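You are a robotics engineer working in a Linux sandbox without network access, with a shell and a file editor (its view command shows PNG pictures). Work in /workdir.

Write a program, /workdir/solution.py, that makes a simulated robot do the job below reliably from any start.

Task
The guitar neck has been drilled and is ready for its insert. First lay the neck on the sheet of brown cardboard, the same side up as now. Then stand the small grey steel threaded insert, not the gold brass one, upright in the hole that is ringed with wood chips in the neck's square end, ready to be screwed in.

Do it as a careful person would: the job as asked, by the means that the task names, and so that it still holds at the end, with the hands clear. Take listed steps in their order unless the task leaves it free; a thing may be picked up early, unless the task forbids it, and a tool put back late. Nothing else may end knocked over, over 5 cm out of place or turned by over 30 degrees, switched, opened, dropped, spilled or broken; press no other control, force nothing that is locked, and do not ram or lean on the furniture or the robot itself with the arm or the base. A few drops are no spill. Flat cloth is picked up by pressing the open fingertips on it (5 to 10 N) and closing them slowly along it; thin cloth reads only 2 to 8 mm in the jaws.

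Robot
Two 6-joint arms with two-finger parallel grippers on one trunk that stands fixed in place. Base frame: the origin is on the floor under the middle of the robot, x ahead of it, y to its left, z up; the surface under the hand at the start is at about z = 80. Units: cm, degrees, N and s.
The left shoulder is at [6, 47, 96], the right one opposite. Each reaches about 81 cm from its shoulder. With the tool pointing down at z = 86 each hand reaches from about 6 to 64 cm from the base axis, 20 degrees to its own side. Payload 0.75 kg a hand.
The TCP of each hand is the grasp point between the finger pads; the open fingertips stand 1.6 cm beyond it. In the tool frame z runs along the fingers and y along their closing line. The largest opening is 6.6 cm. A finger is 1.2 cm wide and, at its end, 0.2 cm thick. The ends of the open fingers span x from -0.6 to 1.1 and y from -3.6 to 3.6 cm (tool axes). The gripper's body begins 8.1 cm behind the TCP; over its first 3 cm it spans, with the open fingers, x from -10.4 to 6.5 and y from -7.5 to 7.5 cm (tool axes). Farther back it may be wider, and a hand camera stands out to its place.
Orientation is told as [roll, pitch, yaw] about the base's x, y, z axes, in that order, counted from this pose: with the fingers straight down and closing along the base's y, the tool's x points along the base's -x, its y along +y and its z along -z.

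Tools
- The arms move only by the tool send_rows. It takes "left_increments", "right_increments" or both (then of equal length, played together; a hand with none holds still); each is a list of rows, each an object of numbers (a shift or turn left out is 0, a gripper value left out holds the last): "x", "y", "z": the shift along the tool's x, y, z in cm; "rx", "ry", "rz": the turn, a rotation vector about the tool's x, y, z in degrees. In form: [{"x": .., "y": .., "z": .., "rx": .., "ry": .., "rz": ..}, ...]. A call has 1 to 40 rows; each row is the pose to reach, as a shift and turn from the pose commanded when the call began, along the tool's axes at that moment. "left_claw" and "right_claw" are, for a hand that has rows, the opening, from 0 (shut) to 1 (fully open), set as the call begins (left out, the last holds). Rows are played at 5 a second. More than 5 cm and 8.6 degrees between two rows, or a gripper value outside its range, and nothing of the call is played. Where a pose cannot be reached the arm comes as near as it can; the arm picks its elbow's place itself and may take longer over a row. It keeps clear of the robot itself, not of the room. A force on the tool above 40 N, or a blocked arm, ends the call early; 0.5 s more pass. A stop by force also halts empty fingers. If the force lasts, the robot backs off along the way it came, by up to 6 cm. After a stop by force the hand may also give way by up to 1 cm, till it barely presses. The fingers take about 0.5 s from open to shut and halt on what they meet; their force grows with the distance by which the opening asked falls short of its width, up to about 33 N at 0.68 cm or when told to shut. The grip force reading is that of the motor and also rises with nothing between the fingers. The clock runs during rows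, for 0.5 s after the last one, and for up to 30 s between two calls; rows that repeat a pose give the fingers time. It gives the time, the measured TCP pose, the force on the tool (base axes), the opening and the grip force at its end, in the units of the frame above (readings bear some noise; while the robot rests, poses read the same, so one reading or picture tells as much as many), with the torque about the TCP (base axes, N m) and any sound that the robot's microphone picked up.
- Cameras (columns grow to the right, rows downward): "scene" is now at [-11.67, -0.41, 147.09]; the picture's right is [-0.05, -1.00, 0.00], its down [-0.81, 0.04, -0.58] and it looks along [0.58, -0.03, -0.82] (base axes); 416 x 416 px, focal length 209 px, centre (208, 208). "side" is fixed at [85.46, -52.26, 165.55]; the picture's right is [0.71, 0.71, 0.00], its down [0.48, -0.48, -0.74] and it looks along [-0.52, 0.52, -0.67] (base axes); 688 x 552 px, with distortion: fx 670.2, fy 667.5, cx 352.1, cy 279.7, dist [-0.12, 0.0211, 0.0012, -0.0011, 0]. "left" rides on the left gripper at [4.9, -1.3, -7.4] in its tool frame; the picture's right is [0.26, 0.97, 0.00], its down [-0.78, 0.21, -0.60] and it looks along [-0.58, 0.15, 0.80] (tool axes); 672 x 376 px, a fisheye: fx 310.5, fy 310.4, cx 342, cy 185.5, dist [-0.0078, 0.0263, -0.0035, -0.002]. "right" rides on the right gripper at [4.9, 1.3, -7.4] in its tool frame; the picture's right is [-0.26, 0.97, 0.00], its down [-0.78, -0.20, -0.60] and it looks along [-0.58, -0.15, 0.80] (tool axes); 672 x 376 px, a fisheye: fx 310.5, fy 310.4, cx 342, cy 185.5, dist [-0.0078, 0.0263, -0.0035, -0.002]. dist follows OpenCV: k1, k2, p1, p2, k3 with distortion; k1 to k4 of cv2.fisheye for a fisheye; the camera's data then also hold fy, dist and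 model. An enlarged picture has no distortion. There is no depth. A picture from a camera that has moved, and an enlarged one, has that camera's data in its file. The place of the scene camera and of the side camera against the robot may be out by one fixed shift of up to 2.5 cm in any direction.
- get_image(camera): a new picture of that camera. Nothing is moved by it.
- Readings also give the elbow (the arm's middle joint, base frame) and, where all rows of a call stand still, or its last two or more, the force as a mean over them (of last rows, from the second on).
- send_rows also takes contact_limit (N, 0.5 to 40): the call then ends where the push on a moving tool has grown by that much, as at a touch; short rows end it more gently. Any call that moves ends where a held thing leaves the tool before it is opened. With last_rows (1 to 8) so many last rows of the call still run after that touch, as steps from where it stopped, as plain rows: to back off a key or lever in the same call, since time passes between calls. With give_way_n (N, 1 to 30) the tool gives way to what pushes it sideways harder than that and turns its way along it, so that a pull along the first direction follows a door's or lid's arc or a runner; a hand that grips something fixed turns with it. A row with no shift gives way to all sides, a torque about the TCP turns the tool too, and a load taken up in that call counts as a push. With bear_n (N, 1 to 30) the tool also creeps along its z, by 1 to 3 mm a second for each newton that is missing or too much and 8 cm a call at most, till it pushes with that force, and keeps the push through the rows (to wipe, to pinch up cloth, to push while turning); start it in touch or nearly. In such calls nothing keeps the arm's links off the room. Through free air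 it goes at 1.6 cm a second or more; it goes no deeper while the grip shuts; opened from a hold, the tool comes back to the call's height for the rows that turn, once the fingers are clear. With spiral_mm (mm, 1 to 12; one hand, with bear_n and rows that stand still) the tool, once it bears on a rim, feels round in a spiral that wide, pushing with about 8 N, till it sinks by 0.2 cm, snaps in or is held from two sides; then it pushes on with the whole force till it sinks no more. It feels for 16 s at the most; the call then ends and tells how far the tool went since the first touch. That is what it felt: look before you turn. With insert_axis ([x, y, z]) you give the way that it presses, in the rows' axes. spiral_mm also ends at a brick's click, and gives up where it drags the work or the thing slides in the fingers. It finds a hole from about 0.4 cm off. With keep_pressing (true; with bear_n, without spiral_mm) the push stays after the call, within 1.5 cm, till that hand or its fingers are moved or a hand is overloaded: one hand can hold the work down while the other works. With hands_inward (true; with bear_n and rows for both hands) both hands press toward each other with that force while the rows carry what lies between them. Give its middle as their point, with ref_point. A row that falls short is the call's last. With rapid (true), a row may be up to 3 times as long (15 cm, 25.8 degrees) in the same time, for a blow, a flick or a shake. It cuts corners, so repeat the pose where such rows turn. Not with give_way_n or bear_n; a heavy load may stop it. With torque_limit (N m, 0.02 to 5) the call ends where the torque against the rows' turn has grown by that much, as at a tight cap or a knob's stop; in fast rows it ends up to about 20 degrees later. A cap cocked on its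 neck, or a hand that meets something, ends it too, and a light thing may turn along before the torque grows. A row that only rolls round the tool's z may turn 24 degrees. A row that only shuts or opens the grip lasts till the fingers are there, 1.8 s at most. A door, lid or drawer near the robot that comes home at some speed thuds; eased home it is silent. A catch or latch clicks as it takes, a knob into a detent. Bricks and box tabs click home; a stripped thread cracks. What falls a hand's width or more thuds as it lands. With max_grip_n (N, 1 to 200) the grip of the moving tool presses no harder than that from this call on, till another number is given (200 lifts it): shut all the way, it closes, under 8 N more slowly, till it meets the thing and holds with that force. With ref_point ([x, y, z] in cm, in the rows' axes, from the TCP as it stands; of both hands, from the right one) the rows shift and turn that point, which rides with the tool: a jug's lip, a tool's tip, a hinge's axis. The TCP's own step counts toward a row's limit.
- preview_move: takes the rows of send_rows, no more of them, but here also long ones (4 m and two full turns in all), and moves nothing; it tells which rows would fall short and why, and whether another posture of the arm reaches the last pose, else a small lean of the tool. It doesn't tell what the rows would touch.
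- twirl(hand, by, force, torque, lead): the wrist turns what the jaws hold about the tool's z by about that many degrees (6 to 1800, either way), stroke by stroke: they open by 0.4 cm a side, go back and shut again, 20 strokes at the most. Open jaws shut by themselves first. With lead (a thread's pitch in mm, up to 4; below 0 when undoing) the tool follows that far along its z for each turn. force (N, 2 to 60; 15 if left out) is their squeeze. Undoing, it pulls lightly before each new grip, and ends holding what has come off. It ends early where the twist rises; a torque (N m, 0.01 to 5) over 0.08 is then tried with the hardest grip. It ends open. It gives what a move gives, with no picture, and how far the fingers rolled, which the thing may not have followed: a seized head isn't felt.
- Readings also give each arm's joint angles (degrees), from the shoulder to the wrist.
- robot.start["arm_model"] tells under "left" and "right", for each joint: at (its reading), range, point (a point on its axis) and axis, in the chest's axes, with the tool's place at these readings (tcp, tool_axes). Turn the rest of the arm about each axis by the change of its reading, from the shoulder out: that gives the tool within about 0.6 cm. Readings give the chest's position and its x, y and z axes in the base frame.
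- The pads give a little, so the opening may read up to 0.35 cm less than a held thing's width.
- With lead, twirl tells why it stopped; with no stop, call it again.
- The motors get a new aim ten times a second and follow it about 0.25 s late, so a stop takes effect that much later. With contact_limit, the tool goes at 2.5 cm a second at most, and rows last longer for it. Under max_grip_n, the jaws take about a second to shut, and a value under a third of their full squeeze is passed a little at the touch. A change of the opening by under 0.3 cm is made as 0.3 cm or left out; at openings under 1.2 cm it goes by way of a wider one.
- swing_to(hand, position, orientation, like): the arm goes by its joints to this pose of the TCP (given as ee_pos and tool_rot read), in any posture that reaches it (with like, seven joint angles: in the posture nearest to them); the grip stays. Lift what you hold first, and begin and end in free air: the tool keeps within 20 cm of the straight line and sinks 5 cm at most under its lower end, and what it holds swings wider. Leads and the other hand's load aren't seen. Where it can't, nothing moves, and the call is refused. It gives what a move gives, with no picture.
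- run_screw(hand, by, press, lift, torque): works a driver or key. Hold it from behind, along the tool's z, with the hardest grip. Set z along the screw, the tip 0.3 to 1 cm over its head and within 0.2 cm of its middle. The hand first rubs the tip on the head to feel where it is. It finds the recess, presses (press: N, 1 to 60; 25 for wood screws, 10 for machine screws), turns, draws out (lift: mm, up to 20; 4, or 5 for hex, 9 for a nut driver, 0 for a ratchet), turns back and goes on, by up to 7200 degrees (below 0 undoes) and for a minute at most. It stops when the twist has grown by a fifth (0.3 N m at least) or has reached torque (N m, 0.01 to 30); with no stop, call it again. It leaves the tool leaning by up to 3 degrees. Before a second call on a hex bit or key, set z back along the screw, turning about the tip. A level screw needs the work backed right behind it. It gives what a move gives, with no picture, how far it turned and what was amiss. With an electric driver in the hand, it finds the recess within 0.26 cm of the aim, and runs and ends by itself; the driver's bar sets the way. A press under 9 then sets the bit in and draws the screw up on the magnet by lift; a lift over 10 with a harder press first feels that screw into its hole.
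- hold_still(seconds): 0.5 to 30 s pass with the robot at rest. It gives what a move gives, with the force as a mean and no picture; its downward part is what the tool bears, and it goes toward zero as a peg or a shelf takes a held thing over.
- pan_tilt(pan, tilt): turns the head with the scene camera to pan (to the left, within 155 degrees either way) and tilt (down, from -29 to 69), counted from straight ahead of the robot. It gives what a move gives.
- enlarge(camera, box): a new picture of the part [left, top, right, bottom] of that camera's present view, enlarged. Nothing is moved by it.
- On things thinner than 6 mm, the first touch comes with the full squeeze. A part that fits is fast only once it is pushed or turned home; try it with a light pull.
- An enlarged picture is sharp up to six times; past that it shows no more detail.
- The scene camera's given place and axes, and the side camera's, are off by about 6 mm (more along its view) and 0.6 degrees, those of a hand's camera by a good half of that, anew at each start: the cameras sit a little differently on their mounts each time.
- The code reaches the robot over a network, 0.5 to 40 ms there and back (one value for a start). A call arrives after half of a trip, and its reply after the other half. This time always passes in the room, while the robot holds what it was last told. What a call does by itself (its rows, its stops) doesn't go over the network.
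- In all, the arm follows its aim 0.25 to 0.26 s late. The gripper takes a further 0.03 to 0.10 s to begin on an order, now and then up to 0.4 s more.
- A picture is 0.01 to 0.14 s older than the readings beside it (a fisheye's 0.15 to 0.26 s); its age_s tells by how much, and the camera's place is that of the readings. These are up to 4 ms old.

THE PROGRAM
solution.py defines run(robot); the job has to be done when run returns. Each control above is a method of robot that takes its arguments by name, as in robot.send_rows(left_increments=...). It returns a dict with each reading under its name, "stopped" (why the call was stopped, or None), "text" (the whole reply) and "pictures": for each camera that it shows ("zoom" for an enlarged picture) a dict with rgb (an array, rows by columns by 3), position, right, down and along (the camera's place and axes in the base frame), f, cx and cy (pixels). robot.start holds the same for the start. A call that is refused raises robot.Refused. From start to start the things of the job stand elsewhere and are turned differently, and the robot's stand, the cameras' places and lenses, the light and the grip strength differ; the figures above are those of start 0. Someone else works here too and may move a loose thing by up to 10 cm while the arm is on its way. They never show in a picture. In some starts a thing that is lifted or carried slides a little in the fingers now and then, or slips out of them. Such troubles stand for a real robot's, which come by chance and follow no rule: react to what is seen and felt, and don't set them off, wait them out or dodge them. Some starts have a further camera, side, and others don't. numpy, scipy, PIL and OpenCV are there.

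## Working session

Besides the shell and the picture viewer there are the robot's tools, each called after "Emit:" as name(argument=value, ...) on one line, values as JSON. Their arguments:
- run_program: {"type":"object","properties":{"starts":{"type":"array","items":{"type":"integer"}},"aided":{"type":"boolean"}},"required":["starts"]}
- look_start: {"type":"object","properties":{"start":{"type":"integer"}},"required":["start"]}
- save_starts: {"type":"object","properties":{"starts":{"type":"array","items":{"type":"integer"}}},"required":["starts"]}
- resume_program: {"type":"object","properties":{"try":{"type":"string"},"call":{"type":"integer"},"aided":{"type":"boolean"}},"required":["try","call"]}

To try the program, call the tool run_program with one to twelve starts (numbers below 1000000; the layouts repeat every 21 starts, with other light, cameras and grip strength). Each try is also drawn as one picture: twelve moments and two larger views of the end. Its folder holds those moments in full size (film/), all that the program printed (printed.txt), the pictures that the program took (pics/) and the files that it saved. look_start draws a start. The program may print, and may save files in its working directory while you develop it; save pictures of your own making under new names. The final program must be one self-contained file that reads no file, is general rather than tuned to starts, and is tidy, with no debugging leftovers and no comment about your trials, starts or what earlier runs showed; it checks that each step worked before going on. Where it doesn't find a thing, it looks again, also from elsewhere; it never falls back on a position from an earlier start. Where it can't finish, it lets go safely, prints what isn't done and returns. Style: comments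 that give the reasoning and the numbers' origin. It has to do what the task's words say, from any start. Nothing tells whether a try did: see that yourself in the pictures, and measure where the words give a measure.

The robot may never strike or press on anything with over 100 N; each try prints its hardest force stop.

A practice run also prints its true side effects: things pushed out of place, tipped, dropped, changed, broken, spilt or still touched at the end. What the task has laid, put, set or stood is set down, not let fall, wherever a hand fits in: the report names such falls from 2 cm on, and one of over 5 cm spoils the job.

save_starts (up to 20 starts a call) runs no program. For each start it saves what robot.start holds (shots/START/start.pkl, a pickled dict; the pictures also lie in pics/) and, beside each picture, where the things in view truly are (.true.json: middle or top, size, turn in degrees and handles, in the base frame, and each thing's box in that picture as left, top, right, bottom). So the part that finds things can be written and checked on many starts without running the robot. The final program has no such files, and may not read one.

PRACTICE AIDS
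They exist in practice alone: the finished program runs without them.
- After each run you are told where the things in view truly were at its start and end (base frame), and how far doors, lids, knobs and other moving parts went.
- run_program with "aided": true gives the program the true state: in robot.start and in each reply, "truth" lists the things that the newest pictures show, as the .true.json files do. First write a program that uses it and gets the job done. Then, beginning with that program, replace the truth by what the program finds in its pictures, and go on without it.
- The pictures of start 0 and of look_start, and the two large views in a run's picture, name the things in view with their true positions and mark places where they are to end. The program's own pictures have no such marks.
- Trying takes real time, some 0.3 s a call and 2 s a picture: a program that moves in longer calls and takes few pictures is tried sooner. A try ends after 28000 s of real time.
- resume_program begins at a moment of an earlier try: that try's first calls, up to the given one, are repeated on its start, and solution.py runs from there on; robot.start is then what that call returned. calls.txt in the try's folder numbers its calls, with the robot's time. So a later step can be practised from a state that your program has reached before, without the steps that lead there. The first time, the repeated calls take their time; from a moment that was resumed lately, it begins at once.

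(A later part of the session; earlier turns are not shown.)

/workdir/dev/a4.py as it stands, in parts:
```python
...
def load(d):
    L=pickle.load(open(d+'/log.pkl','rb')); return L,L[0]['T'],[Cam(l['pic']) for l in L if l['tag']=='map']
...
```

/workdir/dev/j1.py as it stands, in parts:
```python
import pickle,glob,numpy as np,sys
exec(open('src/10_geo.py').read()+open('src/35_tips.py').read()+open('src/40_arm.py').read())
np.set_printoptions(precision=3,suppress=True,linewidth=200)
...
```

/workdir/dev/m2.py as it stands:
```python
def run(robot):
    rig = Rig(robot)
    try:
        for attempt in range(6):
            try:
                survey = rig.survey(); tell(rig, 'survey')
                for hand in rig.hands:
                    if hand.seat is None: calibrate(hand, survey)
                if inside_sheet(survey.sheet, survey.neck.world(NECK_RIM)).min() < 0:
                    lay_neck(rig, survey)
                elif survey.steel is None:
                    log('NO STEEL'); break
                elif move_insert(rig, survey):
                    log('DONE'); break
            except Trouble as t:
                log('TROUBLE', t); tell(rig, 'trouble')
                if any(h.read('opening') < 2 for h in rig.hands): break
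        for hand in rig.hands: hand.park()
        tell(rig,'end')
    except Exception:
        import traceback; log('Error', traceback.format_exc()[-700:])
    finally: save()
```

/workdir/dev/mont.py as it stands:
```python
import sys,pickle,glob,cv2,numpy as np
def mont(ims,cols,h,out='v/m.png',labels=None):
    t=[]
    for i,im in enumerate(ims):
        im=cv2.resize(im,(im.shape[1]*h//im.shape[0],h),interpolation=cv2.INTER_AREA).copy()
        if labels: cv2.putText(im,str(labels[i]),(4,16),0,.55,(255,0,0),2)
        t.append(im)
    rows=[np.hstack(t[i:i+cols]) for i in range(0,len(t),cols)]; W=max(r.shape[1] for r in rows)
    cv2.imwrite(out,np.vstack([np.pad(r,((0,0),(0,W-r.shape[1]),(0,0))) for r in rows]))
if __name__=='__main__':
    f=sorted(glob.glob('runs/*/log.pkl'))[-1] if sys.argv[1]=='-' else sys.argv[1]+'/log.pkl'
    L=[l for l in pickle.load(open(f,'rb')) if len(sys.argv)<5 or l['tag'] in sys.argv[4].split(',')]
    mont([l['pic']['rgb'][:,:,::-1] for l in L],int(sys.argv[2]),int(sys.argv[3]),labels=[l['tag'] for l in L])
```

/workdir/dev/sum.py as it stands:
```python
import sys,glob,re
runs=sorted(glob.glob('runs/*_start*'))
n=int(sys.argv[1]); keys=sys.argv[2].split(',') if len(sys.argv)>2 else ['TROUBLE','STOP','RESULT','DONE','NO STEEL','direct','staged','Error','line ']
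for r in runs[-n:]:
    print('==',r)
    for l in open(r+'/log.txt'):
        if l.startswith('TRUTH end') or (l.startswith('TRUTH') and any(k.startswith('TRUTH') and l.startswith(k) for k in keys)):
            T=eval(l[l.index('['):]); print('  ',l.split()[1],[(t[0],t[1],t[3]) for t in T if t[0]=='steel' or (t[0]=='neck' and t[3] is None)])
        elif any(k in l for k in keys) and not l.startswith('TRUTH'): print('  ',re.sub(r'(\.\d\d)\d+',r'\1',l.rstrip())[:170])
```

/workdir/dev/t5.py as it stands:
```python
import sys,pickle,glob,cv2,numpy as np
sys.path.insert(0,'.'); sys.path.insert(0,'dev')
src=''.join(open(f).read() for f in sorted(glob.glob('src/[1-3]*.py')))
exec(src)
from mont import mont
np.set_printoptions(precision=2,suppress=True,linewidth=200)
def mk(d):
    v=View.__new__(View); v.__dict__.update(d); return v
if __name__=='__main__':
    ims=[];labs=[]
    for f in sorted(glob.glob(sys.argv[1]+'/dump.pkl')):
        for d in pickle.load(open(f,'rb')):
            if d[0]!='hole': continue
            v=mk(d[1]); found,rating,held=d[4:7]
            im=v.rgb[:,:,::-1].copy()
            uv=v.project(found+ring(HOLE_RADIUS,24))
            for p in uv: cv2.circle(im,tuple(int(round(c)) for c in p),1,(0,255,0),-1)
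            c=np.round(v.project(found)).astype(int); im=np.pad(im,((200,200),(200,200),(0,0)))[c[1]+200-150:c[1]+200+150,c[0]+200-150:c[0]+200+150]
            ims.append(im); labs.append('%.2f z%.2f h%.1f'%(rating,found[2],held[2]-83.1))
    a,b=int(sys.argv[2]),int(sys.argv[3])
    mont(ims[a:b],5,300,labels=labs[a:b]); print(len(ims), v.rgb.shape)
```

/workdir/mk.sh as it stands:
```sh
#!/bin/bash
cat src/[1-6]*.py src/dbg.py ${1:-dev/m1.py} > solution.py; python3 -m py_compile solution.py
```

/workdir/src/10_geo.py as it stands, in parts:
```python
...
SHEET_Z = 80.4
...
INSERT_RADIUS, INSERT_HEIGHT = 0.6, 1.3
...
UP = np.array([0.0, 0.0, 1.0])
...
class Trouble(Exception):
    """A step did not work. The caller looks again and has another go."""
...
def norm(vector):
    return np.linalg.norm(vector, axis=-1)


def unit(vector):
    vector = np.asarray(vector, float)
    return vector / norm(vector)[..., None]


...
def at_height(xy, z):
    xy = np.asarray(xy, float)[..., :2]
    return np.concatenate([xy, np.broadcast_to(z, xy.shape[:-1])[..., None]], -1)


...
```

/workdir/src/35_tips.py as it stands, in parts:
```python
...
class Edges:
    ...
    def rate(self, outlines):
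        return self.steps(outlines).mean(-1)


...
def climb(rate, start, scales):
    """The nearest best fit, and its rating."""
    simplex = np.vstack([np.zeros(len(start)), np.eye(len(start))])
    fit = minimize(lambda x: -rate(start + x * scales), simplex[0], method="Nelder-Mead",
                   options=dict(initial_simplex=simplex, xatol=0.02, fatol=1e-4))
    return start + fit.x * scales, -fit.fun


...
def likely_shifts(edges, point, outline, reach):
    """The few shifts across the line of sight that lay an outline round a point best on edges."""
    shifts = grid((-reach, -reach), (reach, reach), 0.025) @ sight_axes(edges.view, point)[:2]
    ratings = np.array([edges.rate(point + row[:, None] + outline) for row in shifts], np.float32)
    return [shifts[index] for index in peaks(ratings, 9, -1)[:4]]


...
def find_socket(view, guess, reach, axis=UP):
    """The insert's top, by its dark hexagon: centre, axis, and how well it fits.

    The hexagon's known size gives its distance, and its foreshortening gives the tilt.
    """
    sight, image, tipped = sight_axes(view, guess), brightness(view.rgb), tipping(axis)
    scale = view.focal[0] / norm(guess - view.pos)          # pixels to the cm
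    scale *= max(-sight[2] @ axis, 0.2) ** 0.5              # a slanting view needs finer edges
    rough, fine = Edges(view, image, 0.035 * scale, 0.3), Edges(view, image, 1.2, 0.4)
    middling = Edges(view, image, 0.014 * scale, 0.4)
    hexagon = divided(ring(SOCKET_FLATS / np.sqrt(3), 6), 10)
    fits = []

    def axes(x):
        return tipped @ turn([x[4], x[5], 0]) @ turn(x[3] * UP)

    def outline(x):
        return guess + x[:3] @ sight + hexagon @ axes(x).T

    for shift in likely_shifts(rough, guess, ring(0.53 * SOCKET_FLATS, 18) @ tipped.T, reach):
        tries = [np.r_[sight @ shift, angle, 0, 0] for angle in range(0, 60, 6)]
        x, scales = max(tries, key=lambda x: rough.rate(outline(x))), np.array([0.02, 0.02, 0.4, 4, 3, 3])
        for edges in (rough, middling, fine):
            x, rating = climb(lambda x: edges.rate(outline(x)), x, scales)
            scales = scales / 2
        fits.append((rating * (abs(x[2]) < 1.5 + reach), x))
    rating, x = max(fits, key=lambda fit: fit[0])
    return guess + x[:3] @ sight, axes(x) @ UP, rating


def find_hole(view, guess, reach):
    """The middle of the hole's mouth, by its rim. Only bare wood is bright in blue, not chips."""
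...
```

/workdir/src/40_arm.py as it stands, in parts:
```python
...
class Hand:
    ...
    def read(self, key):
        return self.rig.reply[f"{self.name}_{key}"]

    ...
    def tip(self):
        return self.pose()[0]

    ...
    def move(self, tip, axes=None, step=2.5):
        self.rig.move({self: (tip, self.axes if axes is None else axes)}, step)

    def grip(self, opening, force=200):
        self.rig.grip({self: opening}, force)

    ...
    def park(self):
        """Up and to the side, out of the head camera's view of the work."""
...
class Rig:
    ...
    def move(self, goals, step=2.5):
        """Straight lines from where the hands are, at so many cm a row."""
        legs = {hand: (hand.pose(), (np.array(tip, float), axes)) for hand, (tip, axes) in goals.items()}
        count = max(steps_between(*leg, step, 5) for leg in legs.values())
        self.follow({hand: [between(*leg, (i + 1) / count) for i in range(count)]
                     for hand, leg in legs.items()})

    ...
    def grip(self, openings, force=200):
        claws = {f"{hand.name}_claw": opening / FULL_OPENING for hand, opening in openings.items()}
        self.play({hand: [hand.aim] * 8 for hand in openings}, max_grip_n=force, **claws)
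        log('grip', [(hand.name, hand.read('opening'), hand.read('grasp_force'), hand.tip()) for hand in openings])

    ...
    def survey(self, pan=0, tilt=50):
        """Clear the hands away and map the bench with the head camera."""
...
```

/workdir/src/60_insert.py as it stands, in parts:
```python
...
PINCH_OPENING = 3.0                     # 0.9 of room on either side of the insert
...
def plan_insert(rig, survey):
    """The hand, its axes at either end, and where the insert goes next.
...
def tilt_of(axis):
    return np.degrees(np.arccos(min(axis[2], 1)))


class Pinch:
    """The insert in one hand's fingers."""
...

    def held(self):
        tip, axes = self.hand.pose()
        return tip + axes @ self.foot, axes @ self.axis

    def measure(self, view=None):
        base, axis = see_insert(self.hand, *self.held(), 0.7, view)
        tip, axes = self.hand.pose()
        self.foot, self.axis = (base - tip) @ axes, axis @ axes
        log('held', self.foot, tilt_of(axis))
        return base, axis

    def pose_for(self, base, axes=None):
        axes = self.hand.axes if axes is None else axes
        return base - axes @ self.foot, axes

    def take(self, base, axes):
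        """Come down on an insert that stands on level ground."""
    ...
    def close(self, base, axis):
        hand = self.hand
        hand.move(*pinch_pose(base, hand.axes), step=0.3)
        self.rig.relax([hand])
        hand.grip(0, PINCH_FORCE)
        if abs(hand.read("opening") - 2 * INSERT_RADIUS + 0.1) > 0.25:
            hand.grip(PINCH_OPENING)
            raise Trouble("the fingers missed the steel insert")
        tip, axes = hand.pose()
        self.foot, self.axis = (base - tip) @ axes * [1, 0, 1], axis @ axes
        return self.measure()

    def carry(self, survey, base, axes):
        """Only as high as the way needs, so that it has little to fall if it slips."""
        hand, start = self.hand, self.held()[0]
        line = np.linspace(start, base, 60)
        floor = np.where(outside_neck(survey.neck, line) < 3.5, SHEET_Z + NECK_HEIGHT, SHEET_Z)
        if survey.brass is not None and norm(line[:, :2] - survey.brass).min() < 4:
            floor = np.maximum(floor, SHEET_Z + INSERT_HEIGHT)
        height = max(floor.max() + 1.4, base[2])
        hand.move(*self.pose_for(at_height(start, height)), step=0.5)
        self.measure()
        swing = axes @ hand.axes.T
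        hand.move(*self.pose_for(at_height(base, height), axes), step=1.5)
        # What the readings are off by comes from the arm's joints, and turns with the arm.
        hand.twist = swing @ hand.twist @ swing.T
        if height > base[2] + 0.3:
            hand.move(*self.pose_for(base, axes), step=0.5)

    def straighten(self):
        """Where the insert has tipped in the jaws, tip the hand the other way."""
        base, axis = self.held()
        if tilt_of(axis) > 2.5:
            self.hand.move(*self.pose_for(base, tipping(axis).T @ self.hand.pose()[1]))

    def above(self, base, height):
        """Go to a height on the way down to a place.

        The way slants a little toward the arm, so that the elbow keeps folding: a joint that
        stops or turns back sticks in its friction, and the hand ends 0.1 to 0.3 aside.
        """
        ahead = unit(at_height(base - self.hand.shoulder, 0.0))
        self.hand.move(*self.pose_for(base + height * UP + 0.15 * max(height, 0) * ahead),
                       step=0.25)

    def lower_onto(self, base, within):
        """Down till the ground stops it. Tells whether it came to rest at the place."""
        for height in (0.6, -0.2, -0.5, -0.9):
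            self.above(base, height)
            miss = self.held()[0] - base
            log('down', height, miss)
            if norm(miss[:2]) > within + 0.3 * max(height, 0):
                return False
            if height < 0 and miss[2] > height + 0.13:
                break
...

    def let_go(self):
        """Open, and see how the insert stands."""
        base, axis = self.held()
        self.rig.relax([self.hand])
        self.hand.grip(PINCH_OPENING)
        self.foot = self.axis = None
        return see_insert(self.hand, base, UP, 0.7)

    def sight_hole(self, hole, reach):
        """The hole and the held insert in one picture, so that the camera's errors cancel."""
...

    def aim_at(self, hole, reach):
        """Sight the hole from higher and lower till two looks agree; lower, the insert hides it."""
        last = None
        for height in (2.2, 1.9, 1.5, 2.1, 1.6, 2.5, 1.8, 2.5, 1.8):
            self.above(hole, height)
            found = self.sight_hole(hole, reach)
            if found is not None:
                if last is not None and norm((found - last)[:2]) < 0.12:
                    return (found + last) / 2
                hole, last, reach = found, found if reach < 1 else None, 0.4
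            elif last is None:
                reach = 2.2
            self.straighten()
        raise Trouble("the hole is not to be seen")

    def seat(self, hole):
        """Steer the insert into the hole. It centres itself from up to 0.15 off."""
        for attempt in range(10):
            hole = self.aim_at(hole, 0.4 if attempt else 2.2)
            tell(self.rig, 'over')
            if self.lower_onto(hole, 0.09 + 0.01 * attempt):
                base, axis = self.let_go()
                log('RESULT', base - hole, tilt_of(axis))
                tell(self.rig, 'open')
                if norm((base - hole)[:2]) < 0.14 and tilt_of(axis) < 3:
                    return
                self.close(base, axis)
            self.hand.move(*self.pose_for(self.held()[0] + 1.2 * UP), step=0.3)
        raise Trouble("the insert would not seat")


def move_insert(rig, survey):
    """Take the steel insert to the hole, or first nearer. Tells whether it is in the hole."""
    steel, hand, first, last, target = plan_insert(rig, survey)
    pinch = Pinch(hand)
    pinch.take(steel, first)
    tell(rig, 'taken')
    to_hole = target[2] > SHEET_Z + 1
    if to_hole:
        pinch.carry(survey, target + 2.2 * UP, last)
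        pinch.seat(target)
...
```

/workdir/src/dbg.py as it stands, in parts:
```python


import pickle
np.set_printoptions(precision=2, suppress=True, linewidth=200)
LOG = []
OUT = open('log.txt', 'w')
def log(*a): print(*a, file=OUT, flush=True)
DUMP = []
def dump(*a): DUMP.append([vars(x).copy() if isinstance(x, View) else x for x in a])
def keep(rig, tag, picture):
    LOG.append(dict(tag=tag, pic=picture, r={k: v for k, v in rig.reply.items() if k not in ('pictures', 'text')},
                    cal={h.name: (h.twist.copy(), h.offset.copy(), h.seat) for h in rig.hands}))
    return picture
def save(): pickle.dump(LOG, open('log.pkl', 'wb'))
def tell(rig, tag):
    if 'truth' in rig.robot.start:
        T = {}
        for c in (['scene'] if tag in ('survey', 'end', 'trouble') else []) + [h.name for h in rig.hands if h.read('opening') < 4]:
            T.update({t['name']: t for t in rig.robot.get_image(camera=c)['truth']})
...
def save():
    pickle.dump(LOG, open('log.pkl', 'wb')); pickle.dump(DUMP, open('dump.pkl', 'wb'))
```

View /workdir/v/m.png

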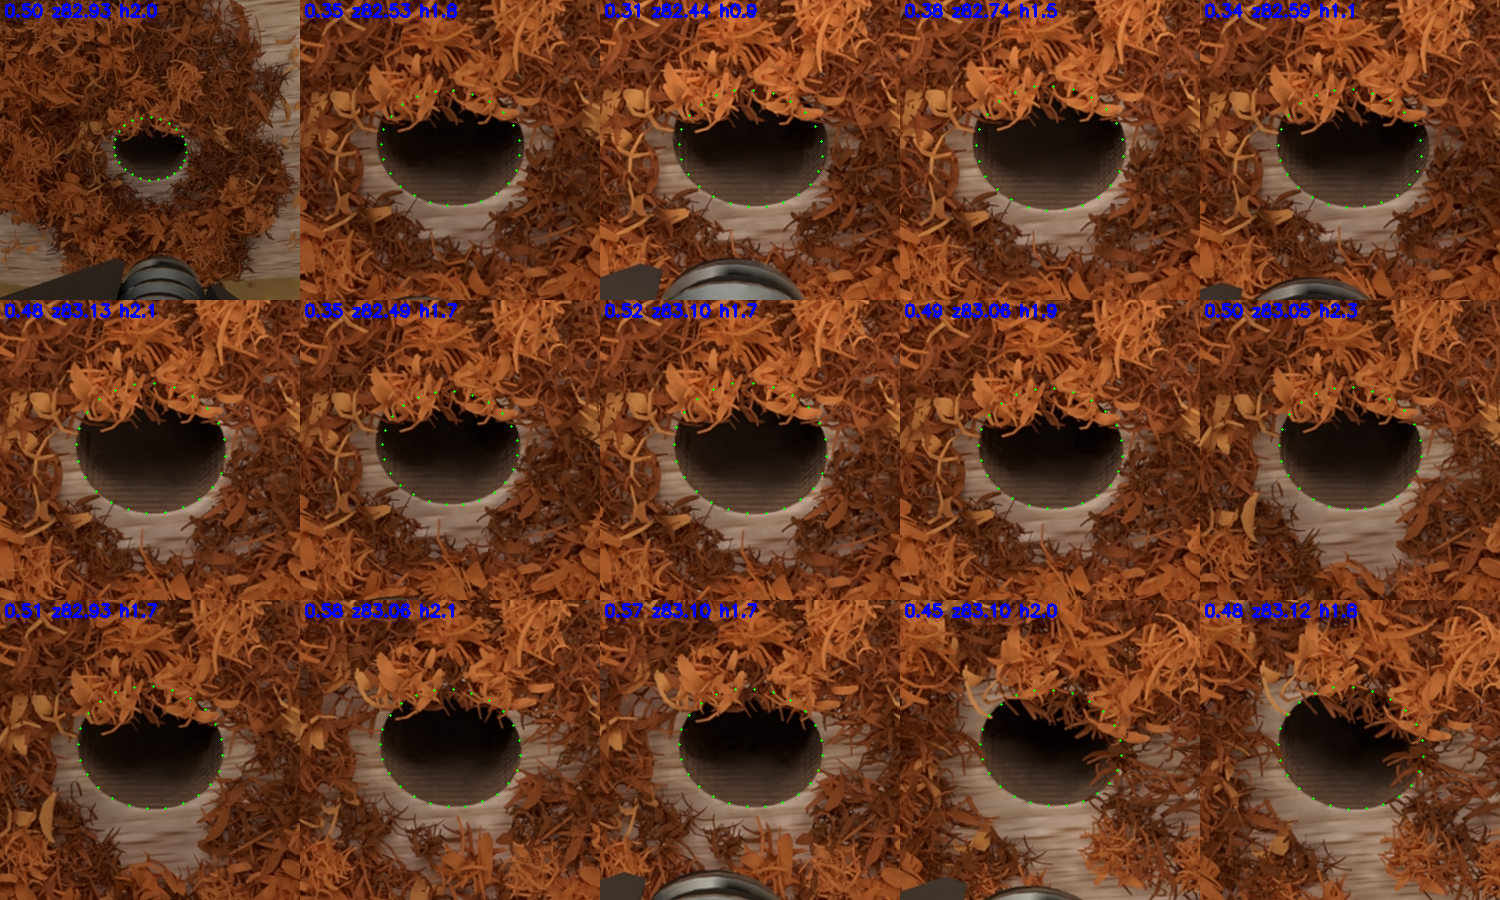

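```bash
cd /workdir && python3 - <<'EOF'
import re
p='src/35_tips.py'; s=open(p).read()
a=s.index('    fits = []\n    for shift in likely_shifts(rough, guess, rim')
s=s[:a]+'''    fits = []
    # Half of the rim may be hidden, and a circle of the wrong size then fits nearly as well.
    for shift, depth in itertools.product(likely_shifts(rough, guess, rim[::2], reach), (-0.6, 0, 0.6)):
        x, scales = sight @ shift * (1 + depth / norm(guess - view.pos)) + [0, 0, depth], np.array([0.02, 0.02, 0.02])
        for edges in (rough, *finer):
            free = 2 if edges is rough else 3
            x[:free], rating = climb(lambda y: edges.rate(guess + np.r_[y, x[free:]] @ sight + rim), x[:free], scales[:free])
            scales = np.array([0.01, 0.01, 0.15])
        fits.append((rating * (abs(x[2]) < 1 + reach), x))
    rating, x = max(fits, key=lambda fit: fit[0])
    return guess + x @ sight, rating
'''
open(p,'w').write(s)
EOF
cat > dev/t6.py <<'EOF'
import sys,time
sys.path.insert(0,'dev')
from t5 import *
for f in sorted(glob.glob(sys.argv[1]+'/dump.pkl')):
    print(f)
    for d in pickle.load(open(f,'rb')):
        if d[0]!='hole': continue
        v=mk(d[1]); t=time.time(); found,r=find_hole(v,d[2],d[3])
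        print('  old',d[4],round(float(d[5]),2),'new',found,round(float(r),2),'h %.1f'%(d[6][2]-83.1),'%.1fs'%(time.time()-t))
EOF
ls runs/*/dump.pkl; python3 dev/t6.py 'runs/026*'
```

```text
runs/025_start0/dump.pkl
runs/025_start1/dump.pkl
runs/025_start10/dump.pkl
runs/025_start11/dump.pkl
runs/025_start13/dump.pkl
runs/025_start2/dump.pkl
runs/025_start5/dump.pkl
runs/025_start7/dump.pkl
runs/025_start8/dump.pkl
runs/025_start9/dump.pkl
runs/026_start11/dump.pkl
runs/026_start11/dump.pkl
  old [55.34 21.29 82.93] 0.5 new [55.33 21.29 82.94] 0.5 h 2.0 0.2s
  old [55.68 21.17 82.53] 0.35 new [55.26 21.31 83.06] 0.5 h 1.8 0.1s
  old [55.8  21.15 82.44] 0.31 new [55.28 21.32 83.08] 0.45 h 0.9 0.1s
  old [55.51 21.22 82.74] 0.38 new [55.24 21.3  83.08] 0.5 h 1.5 0.1s
  old [55.65 21.15 82.59] 0.34 new [55.24 21.3  83.1 ] 0.47 h 1.1 0.1s
  old [55.26 21.32 83.13] 0.48 new [55.26 21.32 83.13] 0.48 h 2.1 0.1s
  old [55.71 21.18 82.49] 0.35 new [55.24 21.3  83.07] 0.48 h 1.7 0.1s
  old [55.25 21.32 83.1 ] 0.52 new [55.25 21.32 83.11] 0.52 h 1.7 0.1s
  old [55.26 21.34 83.06] 0.49 new [55.26 21.34 83.06] 0.49 h 1.9 0.1s
  old [55.28 21.3  83.05] 0.5 new [55.28 21.3  83.05] 0.5 h 2.3 0.1s
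  old [55.18 21.34 82.93] 0.51 new [55.17 21.35 82.94] 0.51 h 1.7 0.1s
  old [55.52 21.2  83.06] 0.58 new [55.52 21.2  83.06] 0.58 h 2.1 0.1s
  old [55.47 21.2  83.1 ] 0.57 new [55.47 21.2  83.11] 0.57 h 1.7 0.1s
  old [55.8  21.08 83.1 ] 0.45 new [55.8  21.08 83.1 ] 0.45 h 2.0 0.1s
  old [55.75 21.12 83.12] 0.48 new [55.75 21.12 83.12] 0.48 h 1.8 0.1s
  old [56.12 20.93 82.79] 0.39 new [55.9  21.02 83.08] 0.48 h 2.1 0.1s
  old [56.09 20.93 82.82] 0.39 new [55.9  21.01 83.07] 0.49 h 1.6 0.1s
  old [55.91 21.01 83.11] 0.53 new [55.91 21.01 83.11] 0.53 h 1.8 0.1s
  old [55.95 20.99 83.05] 0.54 new [55.95 20.99 83.05] 0.54 h 1.9 0.1s
  old [56.09 20.9  83.05] 0.57 new [56.09 20.9  83.06] 0.57 h 2.1 0.1s
  old [56.08 20.91 83.08] 0.54 new [56.08 20.91 83.09] 0.54 h 1.7 0.1s
```

```bash
cd /workdir && python3 - <<'EOF'
p='src/35_tips.py'; s=open(p).read()
a=s.index('    fits = []\n    # Half of the rim')
s=s[:a]+'''    fits = []
    # Half of the rim may be hidden, and then a circle of the wrong size fits nearly as well:
    # so each likely place is tried at three distances.
    for shift, depth in itertools.product(likely_shifts(rough, guess, rim[::2], reach), (-0.6, 0, 0.6)):
        x, scales = sight @ shift + [0, 0, depth], np.array([0.02, 0.02, 0])
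        for edges in (rough, *finer):
            x, rating = climb(lambda x: edges.rate(guess + x @ sight + rim), x, scales)
            scales = np.array([0.01, 0.01, 0.15])
        fits.append((rating * (abs(x[2]) < 1 + reach), x))
    rating, x = max(fits, key=lambda fit: fit[0])
    return guess + x @ sight, rating
'''
open(p,'w').write(s)

p='src/60_insert.py'; s=open(p).read()
a=s.index('    def above(self'); b=s.index('    def let_go(self')
s=s[:a]+'''    def above(self, base, height):
        """Go to a height on the way down to a place, and tell by how much that was missed.

        The way slants a little toward the arm, so that the elbow keeps folding: a joint that
        stops or turns back sticks in its friction, and the hand ends 0.1 to 0.3 aside.
        """
        ahead = unit(at_height(base - self.hand.shoulder, 0.0))
        goal = base + height * UP + 0.15 * max(height, 0) * ahead
        self.hand.move(*self.pose_for(goal), step=0.25)
        return self.held()[0] - goal

    def set_down(self, base):
        """Down in short steps till the ground holds the insert back, and let go."""
        for height in (0.6, -0.1, -0.4, -0.8):
            if self.above(base, height)[2] > 0.13 and height < 0:
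                break
        self.let_go()

'''+s[b:]
a=s.index('    def aim_at(self')
s=s[:a]+'''    def aim_at(self, hole, reach):
        """Sight the hole from higher and lower till two looks agree; lower, the insert hides it."""
        last = None
        for height in (2.2, 1.7, 1.3, 2.1, 1.6, 2.5, 1.8, 2.5, 1.8):
            self.above(hole, height)
            found = self.sight_hole(hole, reach)
            if found is not None:
                if last is not None and norm((found - last)[:2]) < 0.1:
                    return (found + last) / 2
                hole, last, reach = found, found if reach < 1 else None, 0.4
            elif last is None:
                reach = 2.2
            self.straighten()
        raise Trouble("the hole is not to be seen")

    def seat(self, hole):
        """Steer the insert into the hole's mouth, where it centres itself from up to 0.15 off.

        It is brought just down to the wood and no farther: pressing would bend the wrist
        outward and drag the neck along. Each move ends some 0.07 off at random, so the
        descent is repeated till one ends near enough, allowing for the mean miss so far.
        """
        misses = [np.zeros(3)] * 2
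        for attempt in range(14):
            hole = self.aim_at(hole, 0.4 if attempt else 2.2)
            tell(self.rig, 'over')
            for height in (0.7, 0.05):
                misses.append(self.above(hole - np.mean(misses, 0) * [1, 1, 0], height))
                log('down', height, self.held()[0] - hole)
            miss = self.held()[0] - hole
            if norm(miss[:2]) < 0.09 + 0.005 * attempt and miss[2] < 0.25 + 0.03 * attempt:
                base, axis = self.let_go()
                log('RESULT', base - hole, tilt_of(axis))
                tell(self.rig, 'open')
                # From 0.2 off it perches on the rim, about 7 degrees askew.
                if norm((base - hole)[:2]) < 0.16 and tilt_of(axis) < 3:
                    return
                self.close(base, axis)
            self.hand.move(*self.pose_for(self.held()[0] + 1.2 * UP), step=0.3)
        raise Trouble("the insert would not seat")


def move_insert(rig, survey):
    """Take the steel insert to the hole, or first nearer. Tells whether it is in the hole."""
    steel, hand, first, last, target = plan_insert(rig, survey)
    to_hole = target[2] > SHEET_Z + 1
    pinch = Pinch(hand)
    try:
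        pinch.take(steel, first)
        tell(rig, 'taken')
        pinch.carry(survey, target + (2.2 if to_hole else 1.4) * UP, last)
        if to_hole:
            pinch.seat(target)
        else:
            pinch.measure()
            pinch.straighten()
            pinch.set_down(target)
    except Trouble as trouble:
        log('TROUBLE in hand', trouble, hand.read('opening')); tell(rig, 'trouble')
        if pinch.holding():                         # back to where it stood, before looking again
            pinch.carry(survey, steel + 1.4 * UP, first)
            pinch.set_down(steel)
        raise
    finally:
        hand.grip(PINCH_OPENING)
        hand.move(hand.tip() + 3 * UP, step=0.5)
    return to_hole
'''
s=s.replace('''    def held(self):
''','''    def holding(self):
        return abs(self.hand.read("opening") - 2 * INSERT_RADIUS + 0.1) < 0.25

    def held(self):
''')
s=s.replace('''        if abs(hand.read("opening") - 2 * INSERT_RADIUS + 0.1) > 0.25:
            hand.grip(PINCH_OPENING)
''','''        if not self.holding():
''')
s=s.replace('''        hand.move(*self.pose_for(at_height(start, height)), step=0.5)
        self.measure()
''','''        hand.move(*self.pose_for(at_height(start, height)), step=0.5)
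''')
open(p,'w').write(s)

p='dev/m2.py'; s=open(p).read()
s=s.replace("""                if any(h.read('opening') < 2 for h in rig.hands): break
""","")
s=s.replace("""        for hand in rig.hands: hand.park()
""","""        rig.survey()
""")
open(p,'w').write(s)
EOF
./mk.sh dev/m2.py; python3 dev/t6.py 'runs/026*' | cut -c 30-
```

```text
 new [55.34 21.29 82.92] 0.5 h 2.0 0.2s
5 new [55.26 21.31 83.06] 0.5 h 1.8 0.1s
1 new [55.28 21.32 83.08] 0.45 h 0.9 0.1s
8 new [55.24 21.3  83.08] 0.5 h 1.5 0.1s
4 new [55.25 21.29 83.09] 0.47 h 1.1 0.1s
8 new [55.26 21.32 83.13] 0.48 h 2.1 0.1s
5 new [55.24 21.3  83.07] 0.48 h 1.7 0.1s
2 new [55.25 21.32 83.1 ] 0.52 h 1.7 0.1s
9 new [55.26 21.34 83.06] 0.49 h 1.9 0.1s
 new [55.29 21.3  83.05] 0.5 h 2.3 0.1s
1 new [55.17 21.35 82.94] 0.51 h 1.7 0.1s
8 new [55.52 21.2  83.06] 0.58 h 2.1 0.1s
7 new [55.47 21.2  83.11] 0.57 h 1.7 0.1s
5 new [55.8  21.08 83.1 ] 0.45 h 2.0 0.1s
8 new [55.75 21.12 83.12] 0.48 h 1.8 0.1s
9 new [55.9  21.02 83.07] 0.48 h 2.1 0.1s
9 new [55.9  21.01 83.07] 0.49 h 1.6 0.1s
3 new [55.91 21.01 83.11] 0.53 h 1.8 0.1s
4 new [55.94 20.99 83.06] 0.54 h 1.9 0.1s
7 new [56.09 20.9  83.05] 0.57 h 2.1 0.1s
4 new [56.08 20.91 83.08] 0.54 h 1.7 0.1s
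```

Emit:
run_program(starts=[32], aided=true)

```text
start 32: the program ran to its end; ended at 185 s after 143 calls; force stops 0; side effects: none; picture: runs/027_start32/film.png
truly, at the start (base frame, cm): guitar neck middle [24.1, -24.3, 81.3], turned -87.0 degrees; cardboard sheet middle [57.0, -4.4, 80.2], turned -93.0 degrees; steel threaded insert middle [66.4, 4.1, 81.0], turned -93.0 degrees; neck heel hole top [22.6, 2.0, 80.9], turned -87.0 degrees; brass threaded insert middle [65.9, -5.8, 81.0], turned -93.0 degrees
truly, at the end (base frame, cm): guitar neck middle [53.7, -5.9, 81.7], turned -93.0 degrees; cardboard sheet middle [57.0, -4.4, 80.2], turned -93.0 degrees; steel threaded insert middle [55.0, 20.4, 83.7], turned -78.0 degrees; neck heel hole top [55.1, 20.4, 81.3], turned -93.0 degrees; black neck bolt middle [35.0, 60.0, 83.6], turned -90.0 degrees; mahogany trial block middle [35.0, 60.0, 81.4], turned -90.0 degrees; long hex key middle [48.3, 65.0, 81.0], turned -90.0 degrees; vise jaw middle [20.8, 78.0, 85.8], slid to 8.0 (shut 0.0, open 9.0); drill press switch middle [56.7, -59.3, 133.2], turned to -25.0 degrees (shut -25.0, open 25.0); plywood board middle [62.6, -60.1, 97.8], turned -90.0 degrees; drill chuck middle [65.0, -60.0, 118.1], turned to 0.0 degrees (shut 0.0, open 360.0); grip mat middle [63.5, -61.5, 97.2], its own corners [[50.2, -41.0, 97.2], [50.2, -81.1, 97.2], [71.0, -82.3, 97.2], [80.0, -41.0, 97.2]], 100% lying open; quill lock lever middle [63.9, -52.4, 128.0], turned to 70.0 degrees (shut 0.0, open 70.0); drill press table middle [64.5, -60.6, 95.4], slid to 0.0 (shut 0.0, open 4.0); vise handle middle [12.1, 78.0, 84.0], turned to 7200.0 degrees (shut 0.0, open 8100.0); drill quill middle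 [65.0, -60.0, 128.9], slid to 0.0 (shut 0.0, open 6.0)
truly, parts that move: vise jaw slides from 0 (shut) to 90 (open) mm: 80 at the start, 80 to 80 on the way, 80 at the end; drill press switch turns from -25 (shut) to 25 (open) degrees: -25 at the start, -25 to -25 on the way, -25 at the end; drill chuck turns from 0 (shut) to 360 (open) degrees: 0 at the start, 0 to 0 on the way, 0 at the end; quill lock lever turns from 0 (shut) to 70 (open) degrees: 70 at the start, 70 to 70 on the way, 70 at the end; drill press table slides from 0 (shut) to 40 (open) mm: 0 at the start, 0 to 0 on the way, 0 at the end; drill quill slides from 0 (shut) to 60 (open) mm: 0 at the start, 0 to 0 on the way, 0 at the end; vise handle turns from 0 (shut) to 8100 (open) degrees: 7200 at the start, 7200 to 7200 on the way, 7200 at the end; right bench drawer slides from 0 (shut) to 340 (open) mm: 0 at the start, 0 to 0 on the way, 0 at the end
```

```bash
cd /workdir && python3 dev/sum.py 1 TROUBLE,STOP,RESULT,DONE,direct,staged,Error,down,hole,survey
```

```text
== runs/027_start32
   survey neck [22.85  0.89] -87.06 sheet [56.95 -5.72] 87.0 steel [66.81  2.73] [66.43 -7.24] 1.03
   survey neck [55.48 18.97] -93.29 sheet [56.95 -5.72] 87.0 steel [66.82  2.73] [66.5  -7.18] 1.00
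   direct 93.44 29.99
   staged 29.47 left 50.00 [48.83 11.22 80.4 ]
   survey neck [55.53 18.97] -93.33 sheet [56.95 -5.72] 87.0 steel [49.23 11.44] [66.49 -7.2 ] 1.00
   direct 0.0 17.99
   hole [55.6  19.05 82.96] [ 0.07  0.08 -0.14] 0.62
   hole [55.51 19.07 83.08] [-0.09  0.02  0.12] 0.53
   hole [55.46 19.1  83.17] [-0.06  0.03  0.09] 0.5
   down 0.7 [0.19 0.   0.65]
   down 0.05 [ 0.02 -0.08  0.02]
   RESULT [-0.06 -0.05  0.02] 0.41
   DONE
   survey neck [55.9  18.82] -93.77 sheet [56.95 -5.72] 87.0 steel None [66.49 -7.2 ] 0.99
   end [('steel', [55.0, 20.4, 83.7], 0), ('neck', [55.1, 20.4, 81.3], None)]
```

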